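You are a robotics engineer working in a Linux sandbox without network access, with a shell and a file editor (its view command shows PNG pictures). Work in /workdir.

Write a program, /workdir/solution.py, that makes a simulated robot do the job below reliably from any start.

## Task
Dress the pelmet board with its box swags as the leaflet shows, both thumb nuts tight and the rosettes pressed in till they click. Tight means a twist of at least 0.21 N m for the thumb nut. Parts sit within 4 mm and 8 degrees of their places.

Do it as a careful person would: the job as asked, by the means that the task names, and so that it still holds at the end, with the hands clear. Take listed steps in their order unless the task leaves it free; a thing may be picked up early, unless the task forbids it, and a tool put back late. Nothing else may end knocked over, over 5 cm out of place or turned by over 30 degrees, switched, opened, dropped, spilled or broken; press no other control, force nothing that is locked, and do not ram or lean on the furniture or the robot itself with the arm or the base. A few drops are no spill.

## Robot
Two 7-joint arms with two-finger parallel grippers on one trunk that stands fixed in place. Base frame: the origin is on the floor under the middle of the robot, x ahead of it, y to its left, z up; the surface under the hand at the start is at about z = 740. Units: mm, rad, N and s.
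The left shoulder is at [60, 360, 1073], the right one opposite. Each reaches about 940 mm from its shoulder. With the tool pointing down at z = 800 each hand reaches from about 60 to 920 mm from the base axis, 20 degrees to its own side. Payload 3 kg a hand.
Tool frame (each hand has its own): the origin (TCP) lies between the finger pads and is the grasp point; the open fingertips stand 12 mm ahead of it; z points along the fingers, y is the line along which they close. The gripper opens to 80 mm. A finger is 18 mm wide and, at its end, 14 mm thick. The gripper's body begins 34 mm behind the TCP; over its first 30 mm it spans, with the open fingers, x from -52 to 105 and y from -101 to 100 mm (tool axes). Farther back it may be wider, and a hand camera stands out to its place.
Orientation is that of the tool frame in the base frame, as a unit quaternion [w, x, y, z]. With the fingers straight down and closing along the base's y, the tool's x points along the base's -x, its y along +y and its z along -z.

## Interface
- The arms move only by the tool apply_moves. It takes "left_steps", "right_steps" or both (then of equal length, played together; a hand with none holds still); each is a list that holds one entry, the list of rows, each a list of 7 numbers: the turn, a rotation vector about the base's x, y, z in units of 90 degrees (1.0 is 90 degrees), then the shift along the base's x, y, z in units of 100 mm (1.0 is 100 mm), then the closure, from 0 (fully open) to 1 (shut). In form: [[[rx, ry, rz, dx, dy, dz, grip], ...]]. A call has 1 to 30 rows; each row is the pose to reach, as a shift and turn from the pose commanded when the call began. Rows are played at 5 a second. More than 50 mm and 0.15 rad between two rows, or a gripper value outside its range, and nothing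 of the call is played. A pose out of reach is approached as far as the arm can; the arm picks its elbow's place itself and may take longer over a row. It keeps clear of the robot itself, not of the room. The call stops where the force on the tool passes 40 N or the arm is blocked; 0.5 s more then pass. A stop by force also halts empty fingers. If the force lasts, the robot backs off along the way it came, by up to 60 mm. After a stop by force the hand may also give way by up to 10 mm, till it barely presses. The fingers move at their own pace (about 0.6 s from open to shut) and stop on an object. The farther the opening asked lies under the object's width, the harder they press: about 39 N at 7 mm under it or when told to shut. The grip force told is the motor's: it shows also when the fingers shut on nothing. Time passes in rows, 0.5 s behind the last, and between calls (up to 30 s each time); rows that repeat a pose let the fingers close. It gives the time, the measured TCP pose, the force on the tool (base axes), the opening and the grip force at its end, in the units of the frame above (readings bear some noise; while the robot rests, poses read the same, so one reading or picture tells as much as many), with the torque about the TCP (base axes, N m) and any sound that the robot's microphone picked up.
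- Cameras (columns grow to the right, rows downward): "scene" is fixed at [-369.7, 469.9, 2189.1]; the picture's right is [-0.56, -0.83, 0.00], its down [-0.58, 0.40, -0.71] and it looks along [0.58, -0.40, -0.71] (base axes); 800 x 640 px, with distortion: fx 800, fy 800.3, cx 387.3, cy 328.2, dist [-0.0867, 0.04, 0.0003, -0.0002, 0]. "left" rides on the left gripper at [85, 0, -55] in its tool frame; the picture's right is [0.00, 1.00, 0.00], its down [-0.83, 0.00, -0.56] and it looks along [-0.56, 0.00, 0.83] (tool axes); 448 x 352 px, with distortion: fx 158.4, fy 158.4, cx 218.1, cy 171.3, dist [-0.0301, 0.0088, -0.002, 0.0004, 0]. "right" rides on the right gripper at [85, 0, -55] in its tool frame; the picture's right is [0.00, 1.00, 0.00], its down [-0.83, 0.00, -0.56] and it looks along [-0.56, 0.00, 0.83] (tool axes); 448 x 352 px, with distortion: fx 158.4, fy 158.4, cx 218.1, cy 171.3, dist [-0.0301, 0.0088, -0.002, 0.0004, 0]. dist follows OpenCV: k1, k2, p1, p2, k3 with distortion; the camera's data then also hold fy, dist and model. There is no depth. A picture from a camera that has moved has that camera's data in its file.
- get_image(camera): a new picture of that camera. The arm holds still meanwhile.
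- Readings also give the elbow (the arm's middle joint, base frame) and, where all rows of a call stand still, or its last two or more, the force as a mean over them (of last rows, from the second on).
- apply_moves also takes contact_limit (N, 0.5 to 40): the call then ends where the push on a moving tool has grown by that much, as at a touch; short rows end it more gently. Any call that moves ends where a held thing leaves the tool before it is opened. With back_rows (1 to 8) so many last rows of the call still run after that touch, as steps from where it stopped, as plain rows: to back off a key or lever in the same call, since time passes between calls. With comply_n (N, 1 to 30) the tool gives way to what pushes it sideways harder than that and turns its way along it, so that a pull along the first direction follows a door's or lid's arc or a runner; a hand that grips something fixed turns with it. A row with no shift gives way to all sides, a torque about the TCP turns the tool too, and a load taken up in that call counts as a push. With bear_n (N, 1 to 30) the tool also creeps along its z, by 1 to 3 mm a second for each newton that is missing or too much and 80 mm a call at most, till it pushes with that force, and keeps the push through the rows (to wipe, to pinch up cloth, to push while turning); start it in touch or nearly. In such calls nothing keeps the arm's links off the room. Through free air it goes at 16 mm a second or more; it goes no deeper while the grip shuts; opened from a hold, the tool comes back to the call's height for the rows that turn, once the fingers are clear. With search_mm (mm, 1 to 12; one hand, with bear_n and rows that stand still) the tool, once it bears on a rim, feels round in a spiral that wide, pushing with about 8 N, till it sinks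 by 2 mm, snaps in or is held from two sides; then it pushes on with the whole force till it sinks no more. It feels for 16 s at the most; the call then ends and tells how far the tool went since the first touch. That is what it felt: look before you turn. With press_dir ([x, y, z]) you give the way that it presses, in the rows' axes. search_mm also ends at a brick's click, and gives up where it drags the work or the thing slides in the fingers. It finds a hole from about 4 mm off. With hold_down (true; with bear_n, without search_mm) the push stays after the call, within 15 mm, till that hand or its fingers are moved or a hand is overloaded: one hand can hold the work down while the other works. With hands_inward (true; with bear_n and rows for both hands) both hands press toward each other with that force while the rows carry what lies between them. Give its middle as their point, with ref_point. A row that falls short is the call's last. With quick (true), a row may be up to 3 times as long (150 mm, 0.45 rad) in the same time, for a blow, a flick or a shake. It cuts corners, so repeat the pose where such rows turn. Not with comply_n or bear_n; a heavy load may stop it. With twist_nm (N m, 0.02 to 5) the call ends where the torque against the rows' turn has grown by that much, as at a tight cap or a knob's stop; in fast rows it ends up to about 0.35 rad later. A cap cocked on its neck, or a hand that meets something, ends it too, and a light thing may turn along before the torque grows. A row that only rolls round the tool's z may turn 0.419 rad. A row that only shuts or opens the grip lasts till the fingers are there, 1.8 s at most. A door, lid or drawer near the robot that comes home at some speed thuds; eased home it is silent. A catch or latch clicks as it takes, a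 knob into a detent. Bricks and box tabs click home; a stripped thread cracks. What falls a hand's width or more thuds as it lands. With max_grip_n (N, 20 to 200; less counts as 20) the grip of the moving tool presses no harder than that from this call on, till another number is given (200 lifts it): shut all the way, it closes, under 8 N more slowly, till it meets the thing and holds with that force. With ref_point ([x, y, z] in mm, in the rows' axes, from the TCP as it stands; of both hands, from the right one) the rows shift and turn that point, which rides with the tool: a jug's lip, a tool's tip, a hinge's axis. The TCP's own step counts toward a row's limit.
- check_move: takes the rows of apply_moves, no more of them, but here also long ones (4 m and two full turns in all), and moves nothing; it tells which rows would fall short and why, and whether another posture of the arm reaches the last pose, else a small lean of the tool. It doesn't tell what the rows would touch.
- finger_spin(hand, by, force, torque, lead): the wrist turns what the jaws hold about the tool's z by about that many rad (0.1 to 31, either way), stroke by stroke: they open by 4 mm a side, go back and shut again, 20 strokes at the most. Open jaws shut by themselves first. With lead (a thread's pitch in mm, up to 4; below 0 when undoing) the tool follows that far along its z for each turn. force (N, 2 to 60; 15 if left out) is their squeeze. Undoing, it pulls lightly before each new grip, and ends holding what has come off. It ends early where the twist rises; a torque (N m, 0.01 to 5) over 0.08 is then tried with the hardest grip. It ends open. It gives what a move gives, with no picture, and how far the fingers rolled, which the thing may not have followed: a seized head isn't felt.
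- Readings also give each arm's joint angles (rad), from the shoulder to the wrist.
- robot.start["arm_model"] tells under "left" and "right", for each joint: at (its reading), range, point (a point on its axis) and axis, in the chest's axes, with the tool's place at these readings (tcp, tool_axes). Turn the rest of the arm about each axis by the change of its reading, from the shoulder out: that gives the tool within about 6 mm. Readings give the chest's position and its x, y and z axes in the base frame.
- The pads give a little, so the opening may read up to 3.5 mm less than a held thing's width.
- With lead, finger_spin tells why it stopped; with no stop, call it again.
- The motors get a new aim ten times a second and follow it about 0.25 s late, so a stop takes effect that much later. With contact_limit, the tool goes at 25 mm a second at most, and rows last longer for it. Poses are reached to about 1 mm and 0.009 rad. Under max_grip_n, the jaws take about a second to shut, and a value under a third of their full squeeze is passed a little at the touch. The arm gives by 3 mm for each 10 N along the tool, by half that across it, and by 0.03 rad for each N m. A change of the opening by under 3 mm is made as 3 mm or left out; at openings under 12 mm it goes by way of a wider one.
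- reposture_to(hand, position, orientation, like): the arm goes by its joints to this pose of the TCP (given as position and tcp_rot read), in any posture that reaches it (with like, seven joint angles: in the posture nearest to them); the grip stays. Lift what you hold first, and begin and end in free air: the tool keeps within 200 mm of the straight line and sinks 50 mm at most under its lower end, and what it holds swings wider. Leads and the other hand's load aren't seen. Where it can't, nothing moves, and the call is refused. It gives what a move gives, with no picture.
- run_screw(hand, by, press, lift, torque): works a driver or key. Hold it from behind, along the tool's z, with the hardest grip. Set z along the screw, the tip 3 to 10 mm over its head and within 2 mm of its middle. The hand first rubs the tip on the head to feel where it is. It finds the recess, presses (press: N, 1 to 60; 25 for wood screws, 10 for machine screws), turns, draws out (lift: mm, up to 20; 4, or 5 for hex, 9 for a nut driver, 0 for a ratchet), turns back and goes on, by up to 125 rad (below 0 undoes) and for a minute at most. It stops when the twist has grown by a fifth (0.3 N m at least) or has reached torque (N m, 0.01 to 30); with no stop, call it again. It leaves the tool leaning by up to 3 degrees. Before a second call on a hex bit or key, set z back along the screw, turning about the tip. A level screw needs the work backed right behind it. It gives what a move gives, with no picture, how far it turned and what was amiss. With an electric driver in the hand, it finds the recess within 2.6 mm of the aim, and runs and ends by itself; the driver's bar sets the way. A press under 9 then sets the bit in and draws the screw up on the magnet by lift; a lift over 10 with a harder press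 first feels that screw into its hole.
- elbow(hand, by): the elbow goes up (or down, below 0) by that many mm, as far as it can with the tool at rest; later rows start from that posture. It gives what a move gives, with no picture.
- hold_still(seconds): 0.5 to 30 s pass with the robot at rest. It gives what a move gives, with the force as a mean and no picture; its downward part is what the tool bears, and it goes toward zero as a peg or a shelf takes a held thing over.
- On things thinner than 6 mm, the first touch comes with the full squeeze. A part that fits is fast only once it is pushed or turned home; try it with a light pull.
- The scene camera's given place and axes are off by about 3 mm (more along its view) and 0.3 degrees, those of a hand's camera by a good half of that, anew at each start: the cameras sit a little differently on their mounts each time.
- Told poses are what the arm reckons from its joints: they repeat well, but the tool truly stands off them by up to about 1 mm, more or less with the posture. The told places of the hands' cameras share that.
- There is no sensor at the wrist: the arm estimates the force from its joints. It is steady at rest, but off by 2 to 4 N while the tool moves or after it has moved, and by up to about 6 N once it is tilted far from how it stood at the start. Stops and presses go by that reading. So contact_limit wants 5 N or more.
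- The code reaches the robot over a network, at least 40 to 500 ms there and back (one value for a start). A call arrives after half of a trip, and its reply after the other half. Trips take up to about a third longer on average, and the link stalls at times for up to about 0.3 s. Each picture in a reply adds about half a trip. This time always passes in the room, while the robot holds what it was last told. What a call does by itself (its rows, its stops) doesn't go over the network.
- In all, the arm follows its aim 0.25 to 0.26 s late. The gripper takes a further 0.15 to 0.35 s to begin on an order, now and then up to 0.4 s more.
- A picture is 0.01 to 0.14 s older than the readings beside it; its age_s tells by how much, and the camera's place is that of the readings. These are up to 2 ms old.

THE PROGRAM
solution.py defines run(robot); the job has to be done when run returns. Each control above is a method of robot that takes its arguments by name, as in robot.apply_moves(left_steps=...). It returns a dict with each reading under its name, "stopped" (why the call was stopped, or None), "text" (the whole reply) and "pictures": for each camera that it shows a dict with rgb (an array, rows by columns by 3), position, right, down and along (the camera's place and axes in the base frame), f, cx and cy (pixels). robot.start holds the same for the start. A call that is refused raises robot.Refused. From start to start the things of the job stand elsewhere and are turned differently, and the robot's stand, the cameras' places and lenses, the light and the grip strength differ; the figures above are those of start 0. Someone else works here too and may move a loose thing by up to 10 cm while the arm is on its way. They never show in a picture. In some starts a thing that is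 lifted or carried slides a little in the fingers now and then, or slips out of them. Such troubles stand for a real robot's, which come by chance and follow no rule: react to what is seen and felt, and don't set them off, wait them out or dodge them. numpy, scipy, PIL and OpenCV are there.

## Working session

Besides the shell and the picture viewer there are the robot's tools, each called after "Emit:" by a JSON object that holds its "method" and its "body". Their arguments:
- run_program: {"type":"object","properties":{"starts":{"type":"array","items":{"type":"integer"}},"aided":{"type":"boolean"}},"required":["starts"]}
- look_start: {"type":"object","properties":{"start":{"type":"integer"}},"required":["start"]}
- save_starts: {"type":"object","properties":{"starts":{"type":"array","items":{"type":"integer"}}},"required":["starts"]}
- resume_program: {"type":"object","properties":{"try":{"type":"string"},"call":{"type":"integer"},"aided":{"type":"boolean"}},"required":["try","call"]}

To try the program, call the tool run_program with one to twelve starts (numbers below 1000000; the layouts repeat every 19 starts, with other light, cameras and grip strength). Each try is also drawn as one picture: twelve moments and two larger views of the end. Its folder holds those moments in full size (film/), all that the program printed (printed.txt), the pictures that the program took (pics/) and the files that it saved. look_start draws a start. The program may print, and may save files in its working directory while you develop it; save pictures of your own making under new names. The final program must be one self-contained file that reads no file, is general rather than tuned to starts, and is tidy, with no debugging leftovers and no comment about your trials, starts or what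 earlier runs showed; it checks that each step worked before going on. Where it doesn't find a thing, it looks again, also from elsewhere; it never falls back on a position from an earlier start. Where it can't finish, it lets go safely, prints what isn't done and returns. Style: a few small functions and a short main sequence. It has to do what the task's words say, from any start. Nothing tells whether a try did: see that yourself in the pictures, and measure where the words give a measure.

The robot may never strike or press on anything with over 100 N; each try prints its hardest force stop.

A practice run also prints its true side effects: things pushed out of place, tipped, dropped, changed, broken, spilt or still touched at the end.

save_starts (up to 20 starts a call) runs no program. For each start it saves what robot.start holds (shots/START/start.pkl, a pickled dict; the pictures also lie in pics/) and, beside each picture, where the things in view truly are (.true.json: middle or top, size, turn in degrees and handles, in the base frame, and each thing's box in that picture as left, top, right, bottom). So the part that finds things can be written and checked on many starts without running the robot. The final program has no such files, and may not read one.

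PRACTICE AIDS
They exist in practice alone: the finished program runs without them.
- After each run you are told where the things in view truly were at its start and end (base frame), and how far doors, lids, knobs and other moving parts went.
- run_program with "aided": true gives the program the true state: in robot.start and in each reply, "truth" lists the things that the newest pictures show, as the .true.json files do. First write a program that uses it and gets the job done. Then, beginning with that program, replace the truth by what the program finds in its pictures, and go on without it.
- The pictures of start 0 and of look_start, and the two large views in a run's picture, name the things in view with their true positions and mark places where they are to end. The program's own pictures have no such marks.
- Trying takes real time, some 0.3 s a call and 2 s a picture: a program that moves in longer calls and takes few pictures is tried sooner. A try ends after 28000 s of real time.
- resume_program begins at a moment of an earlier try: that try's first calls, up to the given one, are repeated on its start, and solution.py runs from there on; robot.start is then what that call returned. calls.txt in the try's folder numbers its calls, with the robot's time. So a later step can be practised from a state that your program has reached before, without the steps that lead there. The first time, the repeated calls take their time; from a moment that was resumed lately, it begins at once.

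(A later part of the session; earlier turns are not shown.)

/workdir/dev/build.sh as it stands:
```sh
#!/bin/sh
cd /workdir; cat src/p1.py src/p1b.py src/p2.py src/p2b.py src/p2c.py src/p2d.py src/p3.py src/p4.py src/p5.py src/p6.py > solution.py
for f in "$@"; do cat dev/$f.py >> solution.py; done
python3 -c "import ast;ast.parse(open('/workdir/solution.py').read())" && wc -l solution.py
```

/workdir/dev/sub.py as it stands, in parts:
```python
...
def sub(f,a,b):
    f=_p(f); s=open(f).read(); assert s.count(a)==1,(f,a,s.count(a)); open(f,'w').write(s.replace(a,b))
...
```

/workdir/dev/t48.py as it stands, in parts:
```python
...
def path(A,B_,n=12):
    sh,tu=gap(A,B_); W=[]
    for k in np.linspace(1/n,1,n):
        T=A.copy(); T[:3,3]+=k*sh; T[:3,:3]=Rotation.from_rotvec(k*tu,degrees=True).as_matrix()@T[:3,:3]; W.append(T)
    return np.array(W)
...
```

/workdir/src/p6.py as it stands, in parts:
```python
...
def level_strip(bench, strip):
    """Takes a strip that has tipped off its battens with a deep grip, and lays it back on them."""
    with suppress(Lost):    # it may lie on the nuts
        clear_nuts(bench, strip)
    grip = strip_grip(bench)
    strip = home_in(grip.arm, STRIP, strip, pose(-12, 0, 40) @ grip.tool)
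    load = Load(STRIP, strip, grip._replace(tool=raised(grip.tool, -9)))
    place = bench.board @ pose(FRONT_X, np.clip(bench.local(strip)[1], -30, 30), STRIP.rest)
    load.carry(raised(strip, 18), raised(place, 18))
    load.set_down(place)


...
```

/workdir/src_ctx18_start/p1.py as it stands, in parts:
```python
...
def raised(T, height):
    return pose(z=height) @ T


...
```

```bash
cd /workdir; grep -n "DROP" runs/090_start4/log.txt runs/090_start5/log.txt runs/090_start15/log.txt; tail -42 runs/090_start4/log.txt | cut -c1-190; echo; tail -30 runs/090_start5/log.txt | cut -c1-190; echo; tail -22 runs/090_start15/log.txt | cut -c1-190
```

```text
runs/090_start4/log.txt:174:   DROP cover strip near [-134.   -0.   64.] call 335
runs/090_start4/log.txt:203:   DROP cover strip near [-133.    0.   64.] call 381
runs/090_start5/log.txt:108:   DROP cover strip near [ 7.  0. 64.] call 196
runs/090_start5/log.txt:130:   DROP cover strip near [-134.   -3.  -32.] call 222
runs/090_start15/log.txt:117:   DROP cover strip near [-133.    5.  -64.] call 211
  c365 v66 search [-197.3  133.6    0. ] [1. 1.] | [-220.2 -115.6    0. ] [0.7 1. ] | [-78.7 137.4   0. ] [0.1 0.4]
  c368 v67 home_in at [-124.59   -2.   -163.28   -0.      0.      0.53] moved [ 1.1  -0.63  0.93 -0.    0.   -0.  ] [1. 0. 1. 0. 0.]
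  c368 v68 <lambda> at [-124.61   -2.08 -163.11   -0.01    0.      0.53] moved [-0.02 -0.08  0.17 -0.   -0.    0.  ] [1.   0.05 1.   0.   0.  ]
  c368 v68 <lambda> at [-124.56   -4.06 -163.18   -0.01   -0.      0.5 ] moved [ 0.01 -2.06  0.1  -0.01 -0.   -0.03] [1.   0.   0.15 0.   0.  ]
  c369 t793 r open/apply_ [-150.08  -61.8  -120.48    0.1    -0.23   90.46] F [0.4, -0.2, 1.8] o 69.9   
  c371 t798 r open/apply_ [-137.68  -62.12 -160.18    0.1     0.28   90.46] F [0.6, -0.4, 1.0] o 51.7   
      TRUTH cover strip [ 731. -150.  983.  -90.    0.] tool [ 731.66 -210.02  991.48]
  c376 v69 measure at  moved [ 0.5  -0.1  -0.46  0.05  0.16 -0.05] [1.   0.   0.85 0.   0.  ]
   HELD TRUE [-6. -0. 59.] tilt 0 vs 0 est [-5. -0. 59.]
  c380 t812 r carry/apply_ [-145.49  -59.38   67.21    0.23   -0.23   89.97] F [1.0, 0.1, 0.5] o 65.8 thud  
   DROP cover strip near [-133.    0.   64.] call 381
  c382 t816 r open/apply_ [-145.59  -59.38   67.11    0.23   -0.23   89.97] F [1.0, 0.0, 0.4] o 0.0   
!! the held thing left the tool
  c383 t817 r open/apply_ [-145.59  -59.38   67.11    0.23   -0.23   89.97] F [1.0, 0.0, 0.4] o 60.6   
  c384 t818 r open/apply_ [-145.59  -59.38   67.11    0.23   -0.23   89.97] F [1.1, 0.1, 0.5] o 80.1   
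      TRUTH cover strip [ 557. -153.  756.  -95.  157.] tool [ 607.8  -149.76 1034.25]
      TRUTH thumb nut [ 541.  -18.  748. -106.    3.] tool [ 607.8  -149.76 1034.25]
  c388 v70 search [-166.6   17.4   -4.5] [0.8] | [-164.7   39.6   -4.4] [0.8] | [-167.8   -4.2   -4.4] [0.7]
  c391 v71 search [-221.9 -116.5    0. ] [0.7 0.8] | [-197.3  132.9   -0. ] [0.6 0.7] | [ -79.6 -153.8   -0. ] [0.5 0. ]
  c394 v72 home_in at [-167.65   16.85 -164.97    0.      0.     -4.4 ] moved [-1.02 -0.63 -0.42  0.   -0.    0.07] [0.38 0.05 0.   0.   0.  ]
  c395 t843 r open/apply_ [-196.1   -40.25 -120.5    -0.03    0.15   85.6 ] F [1.1, -0.1, 1.5] o 69.9   
  c397 t848 r open/apply_ [-185.3   -41.87 -169.     -0.28    0.15   85.11] F [0.2, -0.7, 6.7] o 30.7   
  c398 t850 r open/apply_ [-185.5   -41.77 -168.9    -0.28    0.15   85.11] F [0.6, 0.0, 1.7] o 69.7   
!! the fingers missed the cover strip
  c400 t852 r open/apply_ [-185.1   -42.34 -125.9     0.1     0.15   85.6 ] F [1.3, 0.2, 1.1] o 79.6   
      TRUTH cover strip [ 557. -151.  756.  -95.  158.] tool [ 606.95 -150.08 1033.99]
      TRUTH thumb nut [ 540.  -17.  748. -106.    0.] tool [ 606.95 -150.08 1033.99]
  c404 v73 search [-168.4   -2.1   -4.7] [0.9] | [-166.6   19.7   -4.8] [0.8] | [-164.9   41.    -4.8] [0.8]
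  c407 v74 search [-222.  -116.4    0. ] [0.7 1. ] | [-198.9  133.5   -0. ] [0.6 0.8] | [-206.1  112.3   -0. ] [0.4 0.2]
  c410 v75 home_in at [-168.52   -1.65 -165.07   -0.      0.     -4.09] moved [-0.16  0.41 -0.65 -0.   -0.    0.65] [0.38 0.25 0.1  0.   0.  ]
  c411 t877 r open/apply_ [-198.29  -59.55 -121.09    0.22    0.15   85.43] F [2.2, -0.6, 1.4] o 69.7   
  c413 t882 r open/apply_ [-185.08  -60.77 -169.09   -0.28   -0.23   85.76] F [0.9, 0.6, 3.6] o 31.2   
  c414 t884 r open/apply_ [-185.48  -60.47 -170.59   -0.16   -0.1    85.76] F [2.0, 0.9, 0.1] o 70.2   
!! the fingers missed the cover strip
  c416 t887 r open/apply_ [-186.38  -60.14 -125.59   -0.16   -0.1    85.76] F [1.3, 0.4, -0.5] o 80.1   
      TRUTH cover strip [ 553. -149.  756.  -95.  155.] tool [ 607.06 -149.86 1034.75]
      TRUTH thumb nut [ 517. -267.  748.  -81.    0.] tool [ 607.06 -149.86 1034.75]
  c420 v76 search [-172.4    0.1   -4.9] [0.7] | [-174.1  -22.5   -5. ] [0.6] | [-176.   -42.8   -4.9] [0.6]
  c423 v77 search [-198.9  133.5   -0. ] [0.5 0.6] | [-222.  -116.9    0. ] [0.5 0.4] | [-77.4 137.3  -0. ] [0.1 0.4]
  c426 v78 search [-199.2  133.1   -0. ] [0.6 0.7] | [-221.2 -116.2   -0. ] [0.5 0.6] | [-139.8  409.2   -0. ] [0.1 0.2]
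  c429 v79 home_in at [-172.61   -1.16 -164.79   -0.      0.     -4.38] moved [-0.06 -1.32 -0.33 -0.    0.    0.53] [0.33 0.   0.1  0.   0.  ]
!! the cover strip is not where it was

   DROP cover strip near [-134.   -3.  -32.] call 222
  c223 t468 r open/apply_ [-147.12  -62.48  -29.14    0.49   -0.48   89.91] F [0.8, 0.3, -0.9] o 0.0   
!! the held thing left the tool
  c224 t470 r open/apply_ [-147.12  -62.48  -29.14    0.49   -0.48   89.91] F [0.7, 0.3, -0.9] o 61.2   
  c225 t472 r open/apply_ [-147.12  -62.48  -29.14    0.49   -0.48   89.91] F [0.7, 0.3, -0.9] o 79.9   
      TRUTH cover strip [ 559. -152.  758.  -86.  162.] tool [ 606.93 -150.85 1034.69]
      TRUTH thumb nut [540. -30. 750. -98.  18.] tool [ 606.93 -150.85 1034.69]
      TRUTH thumb nut [ 544. -280.  749. -112.   17.] tool [ 606.93 -150.85 1034.69]
  c228 v50 search [-165.2    2.1    4.1] [0.8] | [-167.2   24.2    4. ] [0.8] | [-168.6   44.8    4. ] [0.8]
  c230 v51 search [-192.3 -130.5    0. ] [0.5 0.4] | [ -76.5 -136.6   -0. ] [0.2 0.4] | [-208.5 -117.8   -0. ] [0.3 0.4]
  c232 v52 search [-192.2 -130.8    0. ] [0.5 0.3] | [-208.2 -118.8   -0. ] [0.4 0.2] | [-138.4  348.6    0. ] [0.5 0. ]
  c234 v53 search [-192.4 -130.8    0. ] [0.5 0.4] | [-141.3 -410.2    0. ] [0.  0.6] | [-142.6 -349.3    0. ] [0.3 0. ]
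  c236 v54 search [-192.5 -130.6   -0. ] [0.5 0.4] | [-25.3 245.6  -0. ] [0.1 0.6] | [-210.2 -141.3    0. ] [0.3 0. ]
  c239 v55 home_in at [-164.98    1.27 -165.76   -0.      0.      4.09] moved [ 0.2  -0.87 -1.26 -0.   -0.   -0.05] [0.75 0.15 0.   0.   0.  ]
  c240 t504 r open/apply_ [-186.23  -59.44 -120.74    0.23    0.28   94.2 ] F [-0.1, 0.0, 1.5] o 70.0   
  c242 t510 r open/apply_ [-173.33  -59.99 -169.74   -0.41   -0.23   94.04] F [0.5, -0.4, 3.2] o 30.8   
  c243 t512 r open/apply_ [-173.33  -59.7  -171.24   -0.02    0.15   94.04] F [-0.6, 1.5, 1.1] o 69.9   
!! the fingers missed the cover strip
  c245 t515 r open/apply_ [-173.73  -59.37 -126.24   -0.02    0.15   94.04] F [-2.6, 0.5, -2.3] o 79.8   
      TRUTH cover strip [ 557. -151.  755.  -85.  158.] tool [ 606.64 -150.82 1035.  ]
      TRUTH thumb nut [ 517.  -28.  747. -129.    0.] tool [ 606.64 -150.82 1035.  ]
      TRUTH thumb nut [ 540. -281.  748. -112.    0.] tool [ 606.64 -150.82 1035.  ]
  c248 v56 search [-168.    -0.1    4.3] [0.6] | [-169.9   22.1    4.3] [0.5] | [-172.6   42.     4.7] [0.4]
  c250 v57 search [-220.8  122.2   -0. ] [0.7 0.9] | [-197.  -130.7    0. ] [0.6 0.8] | [-200.5 -109.6   -0. ] [0.  0.4]
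  c253 v58 home_in at [-167.21   -0.07 -164.49    0.      0.      3.45] moved [ 0.76 -0.04 -0.31  0.   -0.   -0.8 ] [0.33 0.   0.   0.   0.  ]
!! the cover strip is not where it was
  c256 v59 search [-168.2    2.     5.1] [0.6] | [-170.    23.8    4.3] [0.5] | [-167.7  -19.7    4.7] [0.4]
  c258 v60 search [-221.   121.5   -0. ] [0.7 0.9] | [-197.  -131.1    0. ] [0.5 0.7] | [-200.7 -108.6   -0. ] [0.  0.4]
  c261 v61 home_in at [-168.67    0.45 -164.6    -0.      0.      5.55] moved [-0.62 -1.49 -0.28 -0.    0.    0.43] [0.29 0.   0.   0.   0.  ]
!! the cover strip is not where it was

  c224 v45 search [-114.9  138.7   -0. ] [0.2 0.4] | [-129.6  388.     0. ] [0.4 0.1] | [-81.8 160.5   0. ] [0.  0.4]
  c227 v46 search [ -85.8 -139.3   -0. ] [0.3 0.4] | [-141.  -407.7    0. ] [0.2 0.5] | [-124.5 -385.6    0. ] [0.3 0. ]
  c230 v47 search [ -23.8 -244.5   -0. ] [0.2 0.4] | [-21.4 259.    0. ] [0.3 0.2] | [-181.3 -195.     0. ] [0.4 0. ]
      q c232 move [-1.73 -1.56  1.58  3.03  1.57  1.56 -2.37] [-180.55  -51.45  -60.18]
      q c233 move [-1.73 -1.5   1.58  3.03  1.57  1.5  -2.37] [-181.53  -52.44  -64.68]
!! the right hand cannot reach
  c237 v48 search [-177.6    6.4   -1.4] [0.9] | [-178.3  -19.5   -1.4] [0.8] | [-176.6   47.7   -1.4] [0.8]
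  c240 v49 search [-210.7  115.    -0. ] [0.3 0.4] | [-107.9  153.7   -0. ] [0.5 0. ] | [ -80.4 -137.2   -0. ] [0.  0.4]
  c243 v50 search [-141.7  405.1   -0. ] [0.2 0.6] | [ -77.7 -135.8   -0. ] [0.3 0.5] | [-139.9  349.5   -0. ] [0.5 0.1]
  c246 v51 search [-150.3 -349.6   -0. ] [0.4 0.4] | [ -80.8 -158.9   -0. ] [0.2 0.5] | [-112.3 -138.6   -0. ] [0.3 0.4]
  c249 v52 search [-24.3 244.5  -0. ] [0.3 0.4] | [ -80.9 -136.9   -0. ] [0.1 0.4] | [ -21.1 -259.7   -0. ] [0.2 0.2]
      q c251 move [-1.72 -1.56  1.58  3.03  1.57  1.56 -2.38] [-180.19  -51.37  -59.98]
      q c252 move [-1.73 -1.5   1.59  3.03  1.58  1.5  -2.38] [-181.11  -52.01  -64.78]
!! the right hand cannot reach
  c256 v53 search [-177.5    6.3   -1.4] [0.9] | [-178.1  -18.1   -1.4] [0.8] | [-177.    27.6   -1.4] [0.8]
  c259 v54 search [-115.9 -137.7   -0. ] [0.1 0.5] | [ -79.8 -137.5   -0. ] [0.1 0.4] | [-82.4 136.4  -0. ] [0.1 0.4]
  c262 v55 search [ -79.9 -152.6    0. ] [0.5 0.2] | [-118.2  159.6    0. ] [0.1 0.4] | [-138.9  350.     0. ] [0.5 0. ]
  c265 v56 search [ -76.9 -139.5    0. ] [0.4 0.4] | [-121.8 -392.8   -0. ] [0.4 0.2] | [-119.6 -363.7    0. ] [0.3 0.2]
  c268 v57 search [-24.5 244.8  -0. ] [0.1 0.6] | [ -19.9 -260.9   -0. ] [0.2 0.4] | [-176.1 -198.2   -0. ] [0.1 0.2]
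      q c270 move [-1.73 -1.55  1.58  3.04  1.57  1.55 -2.38] [-180.9   -52.08  -60.48]
      q c271 move [-1.73 -1.49  1.59  3.03  1.57  1.49 -2.38] [-180.83  -52.01  -65.88]
!! the right hand cannot reach
```

```bash
cd /workdir; cp -r src src_ctx19_start; python3 - <<'E'
import sys; sys.path.insert(0,'dev')
from sub import sub
sub('src/p6.py', "grip._replace(tool=raised(grip.tool, -9)))", "grip._replace(tool=raised(grip.tool, -9), loose=True))")
E
grep -n "loose=True" src/p6.py; cat dev/x35.py; sed -n '380,386p' runs/090_start4/calls.txt; grep -n "board" runs/090_start4/log.txt runs/090_start5/log.txt | head; dev/build.sh log x35 x36
```

```text
162:    load = Load(STRIP, strip, grip._replace(tool=raised(grip.tool, -9), loose=True))
210:    load = hand_over(hand_over(load, Grip(bench.other(grip.arm), edge, 40, loose=True)), grip)


def _resumed(robot, board):
    for name in ('left', 'right'):
        if name not in robot.start['pictures']:
            robot.start['pictures'][name] = robot.get_image(camera=name)['pictures'][name]
    bench = Bench(robot)
    bench.board = board
    for arm in bench.arms:
        arm.closure = max(1 - arm.opening / 80, 0.0) if arm.opening < 79 else 0.0
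    bench.placed = [(kind, board @ pose(0, y, PLATE_SEAT)) for kind, y in ((SWAG, SWAG_Y), (SWAG, -SWAG_Y), (BELL, 0), (TAILS[1], TAIL_Y), (TAILS[-1], -TAIL_Y))]
    return bench
380 811.9 s apply_moves
381 814.0 s hold_still
382 815.6 s apply_moves
383 817.2 s apply_moves
384 818.5 s apply_moves
385 819.7 s apply_moves
386 823.3 s apply_moves
runs/090_start4/log.txt:6:   board [ 736.84 -149.92  924.42    0.04    0.     -0.05] eye [array([-1.42, -0.04,  0.33]), array([-0.09,  0.25,  0.59])]
runs/090_start5/log.txt:6:   board [ 736.75 -151.14  924.88    0.03    0.     -0.31] eye [array([ 0.9 ,  0.85, -2.2 ]), array([ 0.08, -0.35, -0.72])]
1761 solution.py
```

Emit:
{"method": "resume_program", "body": {"try": "090_start4", "call": 385, "aided": true}}

```text
start 4: the program ran to its end; ended at 1024 s after 102 calls; force stops 0; side effects: pm strip was dropped, not set down; picture: runs/091_start4/film.png
truly, at the start (base frame, mm): sample swag middle [587.0, 235.0, 815.0], turned -90.0 degrees; sample swag middle [587.0, -535.0, 815.0], turned -90.0 degrees; pleated tail middle [733.0, 160.0, 832.0], turned -90.0 degrees; pleated tail middle [733.0, -460.0, 832.0], turned -90.0 degrees; fabric bell middle [732.0, 260.0, 858.0], turned -90.0 degrees; cover strip middle [667.0, -142.0, 756.0], turned -99.0 degrees; thumb nut middle [555.0, -64.0, 747.0], turned -104.0 degrees; gold rosette middle [760.0, -554.0, 814.0], turned -90.0 degrees; thumb nut middle [551.0, -140.0, 747.0], turned -95.0 degrees; gold rosette middle [760.0, -626.0, 814.0], turned -90.0 degrees
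truly, at the end (base frame, mm): sample swag middle [726.0, -36.0, 870.0], turned -90.0 degrees; sample swag middle [727.0, -265.0, 870.0], turned -90.0 degrees; pleated tail middle [723.0, 51.0, 851.0], turned -90.0 degrees; pleated tail middle [724.0, -353.0, 851.0], turned -90.0 degrees; fabric bell middle [722.0, -150.0, 877.0], turned -90.0 degrees; cover strip middle [752.0, -150.0, 943.0], turned -90.0 degrees; thumb nut middle [537.0, -18.0, 747.0], turned -112.0 degrees; gold rosette middle [760.0, -554.0, 814.0], turned -90.0 degrees; thumb nut middle [517.0, -266.0, 747.0], turned -82.0 degrees; gold rosette middle [760.0, -626.0, 814.0], turned -90.0 degrees; pelmet leaflet middle [1067.0, -151.0, 973.0], turned -92.0 degrees
```

Emit:
{"method": "resume_program", "body": {"try": "090_start5", "call": 226, "aided": true}}

```text
start 5: the program ran to its end; ended at 716 s after 115 calls; force stops 0; side effects: none; picture: runs/092_start5/film.png
truly, at the start (base frame, mm): sample swag middle [587.0, 235.0, 815.0], turned -90.0 degrees; sample swag middle [587.0, -535.0, 815.0], turned -90.0 degrees; pleated tail middle [733.0, 160.0, 832.0], turned -90.0 degrees; pleated tail middle [733.0, -460.0, 832.0], turned -90.0 degrees; fabric bell middle [732.0, 260.0, 858.0], turned -90.0 degrees; cover strip middle [641.0, -157.0, 756.0], turned -87.0 degrees; thumb nut middle [552.0, -100.0, 747.0], turned -100.0 degrees; gold rosette middle [760.0, -554.0, 814.0], turned -90.0 degrees; thumb nut middle [552.0, -173.0, 747.0], turned -115.0 degrees; gold rosette middle [760.0, -626.0, 814.0], turned -90.0 degrees
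truly, at the end (base frame, mm): sample swag middle [727.0, -36.0, 870.0], turned -90.0 degrees; sample swag middle [726.0, -265.0, 870.0], turned -90.0 degrees; pleated tail middle [724.0, 52.0, 851.0], turned -90.0 degrees; pleated tail middle [723.0, -353.0, 851.0], turned -90.0 degrees; fabric bell middle [722.0, -151.0, 877.0], turned -90.0 degrees; cover strip middle [752.0, -149.0, 943.0], turned -90.0 degrees; thumb nut middle [523.0, -29.0, 747.0], turned -118.0 degrees; gold rosette middle [760.0, -554.0, 814.0], turned -90.0 degrees; thumb nut middle [538.0, -281.0, 747.0], turned -111.0 degrees; gold rosette middle [760.0, -626.0, 814.0], turned -90.0 degrees; pelmet leaflet middle [1069.0, -150.0, 973.0], turned -90.0 degrees
```

```bash
cd /workdir; dev/build.sh; cp solution.py dev/final_093.py; grep -n "pickle\|open(\|_log\|truth" solution.py | grep -v "arm.open\|self.open\|idle.open\|def open" ; awk 'length>120' solution.py | wc -l
```

```text
1628 solution.py
0
```

Emit:
{"method": "run_program", "body": {"starts": [296,297,298,299,301,302,303,304,305,306,307,319]}}

```text
start 296: the program ran to its end; ended at 1021 s after 363 calls; force stops 0; side effects: none; picture: runs/093_start296/film.png
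truly, at the start (base frame, mm): sample swag middle [587.0, 235.0, 815.0], turned -90.0 degrees; sample swag middle [587.0, -535.0, 815.0], turned -90.0 degrees; pleated tail middle [733.0, 160.0, 832.0], turned -90.0 degrees; pleated tail middle [733.0, -460.0, 832.0], turned -90.0 degrees; fabric bell middle [732.0, 260.0, 858.0], turned -90.0 degrees; cover strip middle [654.0, -150.0, 756.0], turned -96.0 degrees; thumb nut middle [549.0, -105.0, 747.0], turned -70.0 degrees; gold rosette middle [760.0, -554.0, 814.0], turned -90.0 degrees; thumb nut middle [546.0, -242.0, 747.0], turned -93.0 degrees; gold rosette middle [760.0, -626.0, 814.0], turned -90.0 degrees
truly, at the end (base frame, mm): sample swag middle [727.0, -36.0, 870.0], turned -90.0 degrees; sample swag middle [726.0, -265.0, 870.0], turned -90.0 degrees; pleated tail middle [724.0, 52.0, 852.0], turned -90.0 degrees; pleated tail middle [723.0, -353.0, 852.0], turned -90.0 degrees; fabric bell middle [722.0, -151.0, 877.0], turned -90.0 degrees; cover strip middle [751.0, -151.0, 943.0], turned -90.0 degrees; thumb nut middle [764.0, -40.0, 956.0], turned -80.0 degrees; gold rosette middle [714.0, -353.0, 943.0], turned -90.0 degrees; thumb nut middle [764.0, -260.0, 956.0], turned -104.0 degrees; gold rosette middle [716.0, 51.0, 943.0], turned -90.0 degrees

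start 297: the program ran to its end; ended at 1963 s after 635 calls; force stops 0; side effects: none; picture: runs/093_start297/film.png
truly, at the start (base frame, mm): sample swag middle [587.0, 235.0, 815.0], turned -90.0 degrees; sample swag middle [587.0, -535.0, 815.0], turned -90.0 degrees; pleated tail middle [733.0, 160.0, 832.0], turned -90.0 degrees; pleated tail middle [733.0, -460.0, 832.0], turned -90.0 degrees; fabric bell middle [732.0, 260.0, 858.0], turned -90.0 degrees; cover strip middle [676.0, -141.0, 756.0], turned -94.0 degrees; thumb nut middle [555.0, -13.0, 747.0], turned -107.0 degrees; gold rosette middle [760.0, -554.0, 814.0], turned -90.0 degrees; thumb nut middle [550.0, -263.0, 747.0], turned -116.0 degrees; gold rosette middle [760.0, -626.0, 814.0], turned -90.0 degrees
truly, at the end (base frame, mm): sample swag middle [726.0, -37.0, 870.0], turned -90.0 degrees; sample swag middle [727.0, -265.0, 870.0], turned -90.0 degrees; pleated tail middle [722.0, 52.0, 852.0], turned -90.0 degrees; pleated tail middle [722.0, -353.0, 852.0], turned -89.0 degrees; fabric bell middle [722.0, -150.0, 877.0], turned -90.0 degrees; cover strip middle [751.0, -151.0, 943.0], turned -90.0 degrees; thumb nut middle [764.0, -260.0, 956.0], turned -122.0 degrees; gold rosette middle [715.0, -353.0, 943.0], turned -89.0 degrees; thumb nut middle [764.0, -40.0, 956.0], turned -121.0 degrees; gold rosette middle [714.0, 51.0, 943.0], turned -90.0 degrees
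stopped in row 3 (right hand): the held thing left the tool; 7 more tries
stopped in row 4 (right hand): the held thing left the tool; 7 more tries
the rosette had to be lifted out of a corner; 6 more tries
the rosette had to be lifted out of a corner; 5 more tries
stopped in row 2 (right hand): the held thing left the tool; 4 more tries

start 298: the program ran to its end; ended at 1063 s after 376 calls; force stops 0; side effects: none; picture: runs/093_start298/film.png
truly, at the start (base frame, mm): sample swag middle [587.0, 235.0, 815.0], turned -90.0 degrees; sample swag middle [587.0, -535.0, 815.0], turned -90.0 degrees; pleated tail middle [733.0, 160.0, 832.0], turned -90.0 degrees; pleated tail middle [733.0, -460.0, 832.0], turned -90.0 degrees; fabric bell middle [732.0, 260.0, 858.0], turned -90.0 degrees; cover strip middle [650.0, -132.0, 756.0], turned -90.0 degrees; thumb nut middle [562.0, -8.0, 747.0], turned -110.0 degrees; gold rosette middle [760.0, -554.0, 814.0], turned -90.0 degrees; thumb nut middle [558.0, -251.0, 747.0], turned -93.0 degrees; gold rosette middle [760.0, -626.0, 814.0], turned -90.0 degrees
truly, at the end (base frame, mm): sample swag middle [727.0, -36.0, 870.0], turned -90.0 degrees; sample swag middle [727.0, -264.0, 870.0], turned -90.0 degrees; pleated tail middle [724.0, 51.0, 852.0], turned -90.0 degrees; pleated tail middle [723.0, -353.0, 852.0], turned -90.0 degrees; fabric bell middle [722.0, -151.0, 877.0], turned -90.0 degrees; cover strip middle [752.0, -151.0, 943.0], turned -90.0 degrees; thumb nut middle [764.0, -260.0, 956.0], turned -120.0 degrees; gold rosette middle [715.0, -353.0, 943.0], turned -90.0 degrees; thumb nut middle [764.0, -40.0, 956.0], turned -97.0 degrees; gold rosette middle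 [716.0, 51.0, 943.0], turned -90.0 degrees
the thumb nut is not where it was; 7 more tries

start 299: the program ran to its end; ended at 1273 s after 598 calls; force stops 0; side effects: pm nut1 on the floor; picture: runs/093_start299/film.png
truly, at the start (base frame, mm): sample swag middle [587.0, 235.0, 815.0], turned -90.0 degrees; sample swag middle [587.0, -535.0, 815.0], turned -90.0 degrees; pleated tail middle [733.0, 160.0, 832.0], turned -90.0 degrees; pleated tail middle [733.0, -460.0, 832.0], turned -90.0 degrees; fabric bell middle [732.0, 260.0, 858.0], turned -90.0 degrees; cover strip middle [656.0, -137.0, 756.0], turned -92.0 degrees; thumb nut middle [550.0, -16.0, 747.0], turned -109.0 degrees; gold rosette middle [760.0, -554.0, 814.0], turned -90.0 degrees; thumb nut middle [559.0, -253.0, 747.0], turned -112.0 degrees; gold rosette middle [760.0, -626.0, 814.0], turned -90.0 degrees
truly, at the end (base frame, mm): sample swag middle [726.0, -36.0, 870.0], turned -90.0 degrees; sample swag middle [727.0, -265.0, 870.0], turned -90.0 degrees; pleated tail middle [724.0, 52.0, 851.0], turned -90.0 degrees; pleated tail middle [723.0, -353.0, 851.0], turned -90.0 degrees; fabric bell middle [722.0, -150.0, 878.0], turned -90.0 degrees; cover strip middle [752.0, -150.0, 943.0], turned -90.0 degrees; thumb nut middle [764.0, -260.0, 956.0], turned -125.0 degrees; gold rosette middle [760.0, -554.0, 814.0], turned -90.0 degrees; thumb nut middle [313.0, -211.0, 7.0], turned -82.0 degrees; gold rosette middle [760.0, -626.0, 814.0], turned -90.0 degrees
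stopped in row 7 (right hand): the held thing left the tool; 7 more tries
no thumb nut is to be seen; 7 more tries
no thumb nut is to be seen; 6 more tries
no thumb nut is to be seen; 5 more tries
no thumb nut is to be seen; 4 more tries
no thumb nut is to be seen; 3 more tries
no thumb nut is to be seen; 2 more tries
no thumb nut is to be seen; 1 more tries
no thumb nut is to be seen; 0 more tries
Gave up: no thumb nut is to be seen. Not done: the left thumb nut, tightening it, the left rosette, pressing it in, the right rosette, pressing it in

start 301: the program ran to its end; ended at 1161 s after 380 calls; force stops 0; side effects: none; picture: runs/093_start301/film.png
truly, at the start (base frame, mm): sample swag middle [587.0, 235.0, 815.0], turned -90.0 degrees; sample swag middle [587.0, -535.0, 815.0], turned -90.0 degrees; pleated tail middle [733.0, 160.0, 832.0], turned -90.0 degrees; pleated tail middle [733.0, -460.0, 832.0], turned -90.0 degrees; fabric bell middle [732.0, 260.0, 858.0], turned -90.0 degrees; cover strip middle [674.0, -169.0, 756.0], turned -86.0 degrees; thumb nut middle [547.0, -76.0, 747.0], turned -82.0 degrees; gold rosette middle [760.0, -554.0, 814.0], turned -90.0 degrees; thumb nut middle [563.0, -249.0, 747.0], turned -107.0 degrees; gold rosette middle [760.0, -626.0, 814.0], turned -90.0 degrees
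truly, at the end (base frame, mm): sample swag middle [727.0, -36.0, 870.0], turned -90.0 degrees; sample swag middle [726.0, -265.0, 870.0], turned -90.0 degrees; pleated tail middle [724.0, 51.0, 852.0], turned -90.0 degrees; pleated tail middle [724.0, -353.0, 851.0], turned -90.0 degrees; fabric bell middle [722.0, -149.0, 877.0], turned -90.0 degrees; cover strip middle [751.0, -150.0, 943.0], turned -90.0 degrees; thumb nut middle [764.0, -40.0, 956.0], turned -89.0 degrees; gold rosette middle [715.0, -352.0, 943.0], turned -90.0 degrees; thumb nut middle [764.0, -260.0, 956.0], turned -126.0 degrees; gold rosette middle [715.0, 52.0, 943.0], turned -90.0 degrees

start 302: the program ran to its end; ended at 1898 s after 633 calls; force stops 0; side effects: none; picture: runs/093_start302/film.png
truly, at the start (base frame, mm): sample swag middle [587.0, 235.0, 815.0], turned -90.0 degrees; sample swag middle [587.0, -535.0, 815.0], turned -90.0 degrees; pleated tail middle [733.0, 160.0, 832.0], turned -90.0 degrees; pleated tail middle [733.0, -460.0, 832.0], turned -90.0 degrees; fabric bell middle [732.0, 260.0, 858.0], turned -90.0 degrees; cover strip middle [646.0, -141.0, 756.0], turned -86.0 degrees; thumb nut middle [543.0, -99.0, 747.0], turned -86.0 degrees; gold rosette middle [760.0, -554.0, 814.0], turned -90.0 degrees; thumb nut middle [548.0, -214.0, 747.0], turned -82.0 degrees; gold rosette middle [760.0, -626.0, 814.0], turned -90.0 degrees
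truly, at the end (base frame, mm): sample swag middle [727.0, -36.0, 870.0], turned -90.0 degrees; sample swag middle [726.0, -264.0, 870.0], turned -90.0 degrees; pleated tail middle [724.0, 52.0, 852.0], turned -90.0 degrees; pleated tail middle [723.0, -353.0, 851.0], turned -89.0 degrees; fabric bell middle [722.0, -150.0, 877.0], turned -90.0 degrees; cover strip middle [752.0, -150.0, 943.0], turned -90.0 degrees; thumb nut middle [764.0, -40.0, 956.0], turned -62.0 degrees; gold rosette middle [716.0, 52.0, 943.0], turned -90.0 degrees; thumb nut middle [764.0, -260.0, 956.0], turned -78.0 degrees; gold rosette middle [715.0, -353.0, 943.0], turned -86.0 degrees
stopped in row 4 (right hand): the held thing left the tool; 7 more tries
stopped in row 3 (right hand): the held thing left the tool; 7 more tries
stopped in row 4 (right hand): the held thing left the tool; 7 more tries
stopped (right hand): the held thing left the tool; 7 more tries
the rosette had to be lifted out of a corner; 6 more tries

start 303: the program ran to its end; ended at 1060 s after 350 calls; force stops 0; side effects: none; picture: runs/093_start303/film.png
truly, at the start (base frame, mm): sample swag middle [587.0, 235.0, 815.0], turned -90.0 degrees; sample swag middle [587.0, -535.0, 815.0], turned -90.0 degrees; pleated tail middle [733.0, 160.0, 832.0], turned -90.0 degrees; pleated tail middle [733.0, -460.0, 832.0], turned -90.0 degrees; fabric bell middle [732.0, 260.0, 858.0], turned -90.0 degrees; cover strip middle [656.0, -150.0, 756.0], turned -88.0 degrees; thumb nut middle [566.0, -109.0, 747.0], turned -114.0 degrees; gold rosette middle [760.0, -554.0, 814.0], turned -90.0 degrees; thumb nut middle [546.0, -185.0, 747.0], turned -79.0 degrees; gold rosette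 middle [760.0, -626.0, 814.0], turned -90.0 degrees
truly, at the end (base frame, mm): sample swag middle [727.0, -36.0, 870.0], turned -90.0 degrees; sample swag middle [727.0, -265.0, 870.0], turned -90.0 degrees; pleated tail middle [724.0, 52.0, 852.0], turned -90.0 degrees; pleated tail middle [723.0, -353.0, 852.0], turned -90.0 degrees; fabric bell middle [722.0, -150.0, 878.0], turned -90.0 degrees; cover strip middle [752.0, -151.0, 943.0], turned -90.0 degrees; thumb nut middle [764.0, -40.0, 956.0], turned -121.0 degrees; gold rosette middle [716.0, -354.0, 943.0], turned -90.0 degrees; thumb nut middle [764.0, -260.0, 956.0], turned -78.0 degrees; gold rosette middle [714.0, 50.0, 943.0], turned -89.0 degrees

start 304: the program ran to its end; ended at 1900 s after 711 calls; force stops 0; side effects: pm rosette1 on the floor; picture: runs/093_start304/film.png
truly, at the start (base frame, mm): sample swag middle [587.0, 235.0, 815.0], turned -90.0 degrees; sample swag middle [587.0, -535.0, 815.0], turned -90.0 degrees; pleated tail middle [733.0, 160.0, 832.0], turned -90.0 degrees; pleated tail middle [733.0, -460.0, 832.0], turned -90.0 degrees; fabric bell middle [732.0, 260.0, 858.0], turned -90.0 degrees; cover strip middle [647.0, -173.0, 756.0], turned -90.0 degrees; thumb nut middle [576.0, -149.0, 747.0], turned -62.0 degrees; gold rosette middle [760.0, -554.0, 814.0], turned -90.0 degrees; thumb nut middle [548.0, -91.0, 747.0], turned -84.0 degrees; gold rosette middle [760.0, -626.0, 814.0], turned -90.0 degrees
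truly, at the end (base frame, mm): sample swag middle [727.0, -37.0, 870.0], turned -90.0 degrees; sample swag middle [726.0, -265.0, 870.0], turned -90.0 degrees; pleated tail middle [724.0, 52.0, 852.0], turned -90.0 degrees; pleated tail middle [723.0, -353.0, 852.0], turned -90.0 degrees; fabric bell middle [722.0, -151.0, 877.0], turned -90.0 degrees; cover strip middle [751.0, -151.0, 943.0], turned -90.0 degrees; thumb nut middle [764.0, -40.0, 956.0], turned -77.0 degrees; gold rosette middle [714.0, 51.0, 943.0], turned -89.0 degrees; thumb nut middle [764.0, -260.0, 956.0], turned -81.0 degrees; gold rosette middle [421.0, -169.0, 31.0], turned -97.0 degrees
stopped in row 11 (right hand): the held thing left the tool; 7 more tries
the rosette is not to be found on the bench; 7 more tries
the rosette is not to be found on the bench; 6 more tries
the rosette lies out of reach; 5 more tries
the rosette lies out of reach; 4 more tries
the rosette is not to be found on the bench; 3 more tries
the rosette lies out of reach; 2 more tries
the rosette is not to be found on the bench; 1 more tries
the rosette is not to be found on the bench; 0 more tries
Gave up: the rosette is not to be found on the bench. Not done: the right rosette, pressing it in

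start 305: the program ran to its end; ended at 1059 s after 373 calls; force stops 0; side effects: none; picture: runs/093_start305/film.png
truly, at the start (base frame, mm): sample swag middle [587.0, 235.0, 815.0], turned -90.0 degrees; sample swag middle [587.0, -535.0, 815.0], turned -90.0 degrees; pleated tail middle [733.0, 160.0, 832.0], turned -90.0 degrees; pleated tail middle [733.0, -460.0, 832.0], turned -90.0 degrees; fabric bell middle [732.0, 260.0, 858.0], turned -90.0 degrees; cover strip middle [665.0, -131.0, 756.0], turned -95.0 degrees; thumb nut middle [560.0, -51.0, 747.0], turned -120.0 degrees; gold rosette middle [761.0, -554.0, 814.0], turned -90.0 degrees; thumb nut middle [583.0, -153.0, 747.0], turned -87.0 degrees; gold rosette middle [761.0, -626.0, 814.0], turned -90.0 degrees
truly, at the end (base frame, mm): sample swag middle [727.0, -36.0, 870.0], turned -90.0 degrees; sample swag middle [727.0, -265.0, 870.0], turned -90.0 degrees; pleated tail middle [724.0, 53.0, 852.0], turned -90.0 degrees; pleated tail middle [724.0, -352.0, 851.0], turned -90.0 degrees; fabric bell middle [722.0, -150.0, 878.0], turned -90.0 degrees; cover strip middle [751.0, -151.0, 943.0], turned -90.0 degrees; thumb nut middle [764.0, -260.0, 956.0], turned -134.0 degrees; gold rosette middle [715.0, -353.0, 943.0], turned -90.0 degrees; thumb nut middle [764.0, -40.0, 956.0], turned -99.0 degrees; gold rosette middle [715.0, 51.0, 943.0], turned -90.0 degrees

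start 306: the program ran to its end; ended at 1239 s after 394 calls; force stops 0; side effects: none; picture: runs/093_start306/film.png
truly, at the start (base frame, mm): sample swag middle [587.0, 235.0, 815.0], turned -90.0 degrees; sample swag middle [587.0, -535.0, 815.0], turned -90.0 degrees; pleated tail middle [733.0, 160.0, 832.0], turned -90.0 degrees; pleated tail middle [733.0, -460.0, 832.0], turned -90.0 degrees; fabric bell middle [732.0, 260.0, 858.0], turned -90.0 degrees; cover strip middle [650.0, -171.0, 756.0], turned -90.0 degrees; thumb nut middle [586.0, -142.0, 747.0], turned -96.0 degrees; gold rosette middle [760.0, -554.0, 814.0], turned -90.0 degrees; thumb nut middle [573.0, -209.0, 747.0], turned -102.0 degrees; gold rosette middle [760.0, -626.0, 814.0], turned -90.0 degrees
truly, at the end (base frame, mm): sample swag middle [727.0, -36.0, 870.0], turned -90.0 degrees; sample swag middle [727.0, -265.0, 870.0], turned -90.0 degrees; pleated tail middle [724.0, 52.0, 852.0], turned -90.0 degrees; pleated tail middle [723.0, -352.0, 852.0], turned -90.0 degrees; fabric bell middle [722.0, -150.0, 878.0], turned -90.0 degrees; cover strip middle [751.0, -151.0, 943.0], turned -90.0 degrees; thumb nut middle [764.0, -40.0, 956.0], turned -79.0 degrees; gold rosette middle [716.0, -353.0, 943.0], turned -90.0 degrees; thumb nut middle [764.0, -260.0, 956.0], turned -128.0 degrees; gold rosette middle [714.0, 51.0, 943.0], turned -90.0 degrees
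the thumb nut is not where it was; 7 more tries
the thumb nut does not get tight; 7 more tries

start 307: the program ran to its end; ended at 1222 s after 445 calls; force stops 0; side effects: none; picture: runs/093_start307/film.png
truly, at the start (base frame, mm): sample swag middle [587.0, 235.0, 815.0], turned -90.0 degrees; sample swag middle [587.0, -535.0, 815.0], turned -90.0 degrees; pleated tail middle [733.0, 160.0, 832.0], turned -90.0 degrees; pleated tail middle [733.0, -460.0, 832.0], turned -90.0 degrees; fabric bell middle [732.0, 260.0, 858.0], turned -90.0 degrees; cover strip middle [657.0, -127.0, 756.0], turned -90.0 degrees; thumb nut middle [576.0, -159.0, 747.0], turned -100.0 degrees; gold rosette middle [760.0, -554.0, 814.0], turned -90.0 degrees; thumb nut middle [569.0, -102.0, 747.0], turned -119.0 degrees; gold rosette middle [760.0, -626.0, 814.0], turned -90.0 degrees
truly, at the end (base frame, mm): sample swag middle [727.0, -36.0, 870.0], turned -90.0 degrees; sample swag middle [726.0, -265.0, 870.0], turned -90.0 degrees; pleated tail middle [723.0, 52.0, 851.0], turned -90.0 degrees; pleated tail middle [722.0, -353.0, 852.0], turned -90.0 degrees; fabric bell middle [721.0, -151.0, 877.0], turned -90.0 degrees; cover strip middle [751.0, -150.0, 943.0], turned -90.0 degrees; thumb nut middle [764.0, -260.0, 956.0], turned -121.0 degrees; gold rosette middle [715.0, -352.0, 943.0], turned -90.0 degrees; thumb nut middle [764.0, -40.0, 956.0], turned -97.0 degrees; gold rosette middle [714.0, 52.0, 943.0], turned -90.0 degrees
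stopped in row 5 (right hand): the held thing left the tool; 7 more tries

start 319: the program ran to its end; ended at 714 s after 393 calls; force stops 0; side effects: none; picture: runs/093_start319/film.png
truly, at the start (base frame, mm): sample swag middle [581.0, -249.0, 815.0], turned -135.0 degrees; sample swag middle [37.0, -793.0, 815.0], turned -135.0 degrees; pleated tail middle [632.0, -405.0, 832.0], turned -135.0 degrees; pleated tail middle [193.0, -844.0, 832.0], turned -135.0 degrees; fabric bell middle [701.0, -334.0, 858.0], turned -135.0 degrees; cover strip middle [365.0, -569.0, 756.0], turned -137.0 degrees; thumb nut middle [324.0, -480.0, 747.0], turned -151.0 degrees; gold rosette middle [146.0, -930.0, 814.0], turned -135.0 degrees; thumb nut middle [244.0, -556.0, 747.0], turned -119.0 degrees; gold rosette middle [95.0, -980.0, 814.0], turned -135.0 degrees
truly, at the end (base frame, mm): sample swag middle [488.0, -540.0, 870.0], turned -135.0 degrees; sample swag middle [327.0, -701.0, 870.0], turned -135.0 degrees; pleated tail middle [549.0, -475.0, 851.0], turned -135.0 degrees; pleated tail middle [264.0, -761.0, 851.0], turned -135.0 degrees; fabric bell middle [405.0, -617.0, 877.0], turned -135.0 degrees; cover strip middle [320.0, -530.0, 756.0], turned -142.0 degrees; thumb nut middle [359.0, -451.0, 750.0], turned -25.0 degrees; gold rosette middle [146.0, -930.0, 814.0], turned -135.0 degrees; thumb nut middle [192.0, -575.0, 747.0], turned -113.0 degrees; gold rosette middle [95.0, -980.0, 814.0], turned -135.0 degrees
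the thumb nut is not where it was; 7 more tries
stopped in row 5 (right hand): the held thing left the tool; 6 more tries
the tail is no longer as it was gripped; 7 more tries
stopped in row 2 (right hand): the held thing left the tool; 7 more tries
the thumb nut lies out of reach; 6 more tries
the thumb nut lies out of reach; 5 more tries
the thumb nut lies out of reach; 4 more tries
the thumb nut lies out of reach; 3 more tries
the thumb nut lies out of reach; 2 more tries
the thumb nut lies out of reach; 1 more tries
the thumb nut lies out of reach; 0 more tries
Gave up: the thumb nut lies out of reach. Not done: the cover strip, the right thumb nut, tightening it, the left thumb nut, tightening it, the left rosette, pressing it in, the right rosette, pressing it in
```

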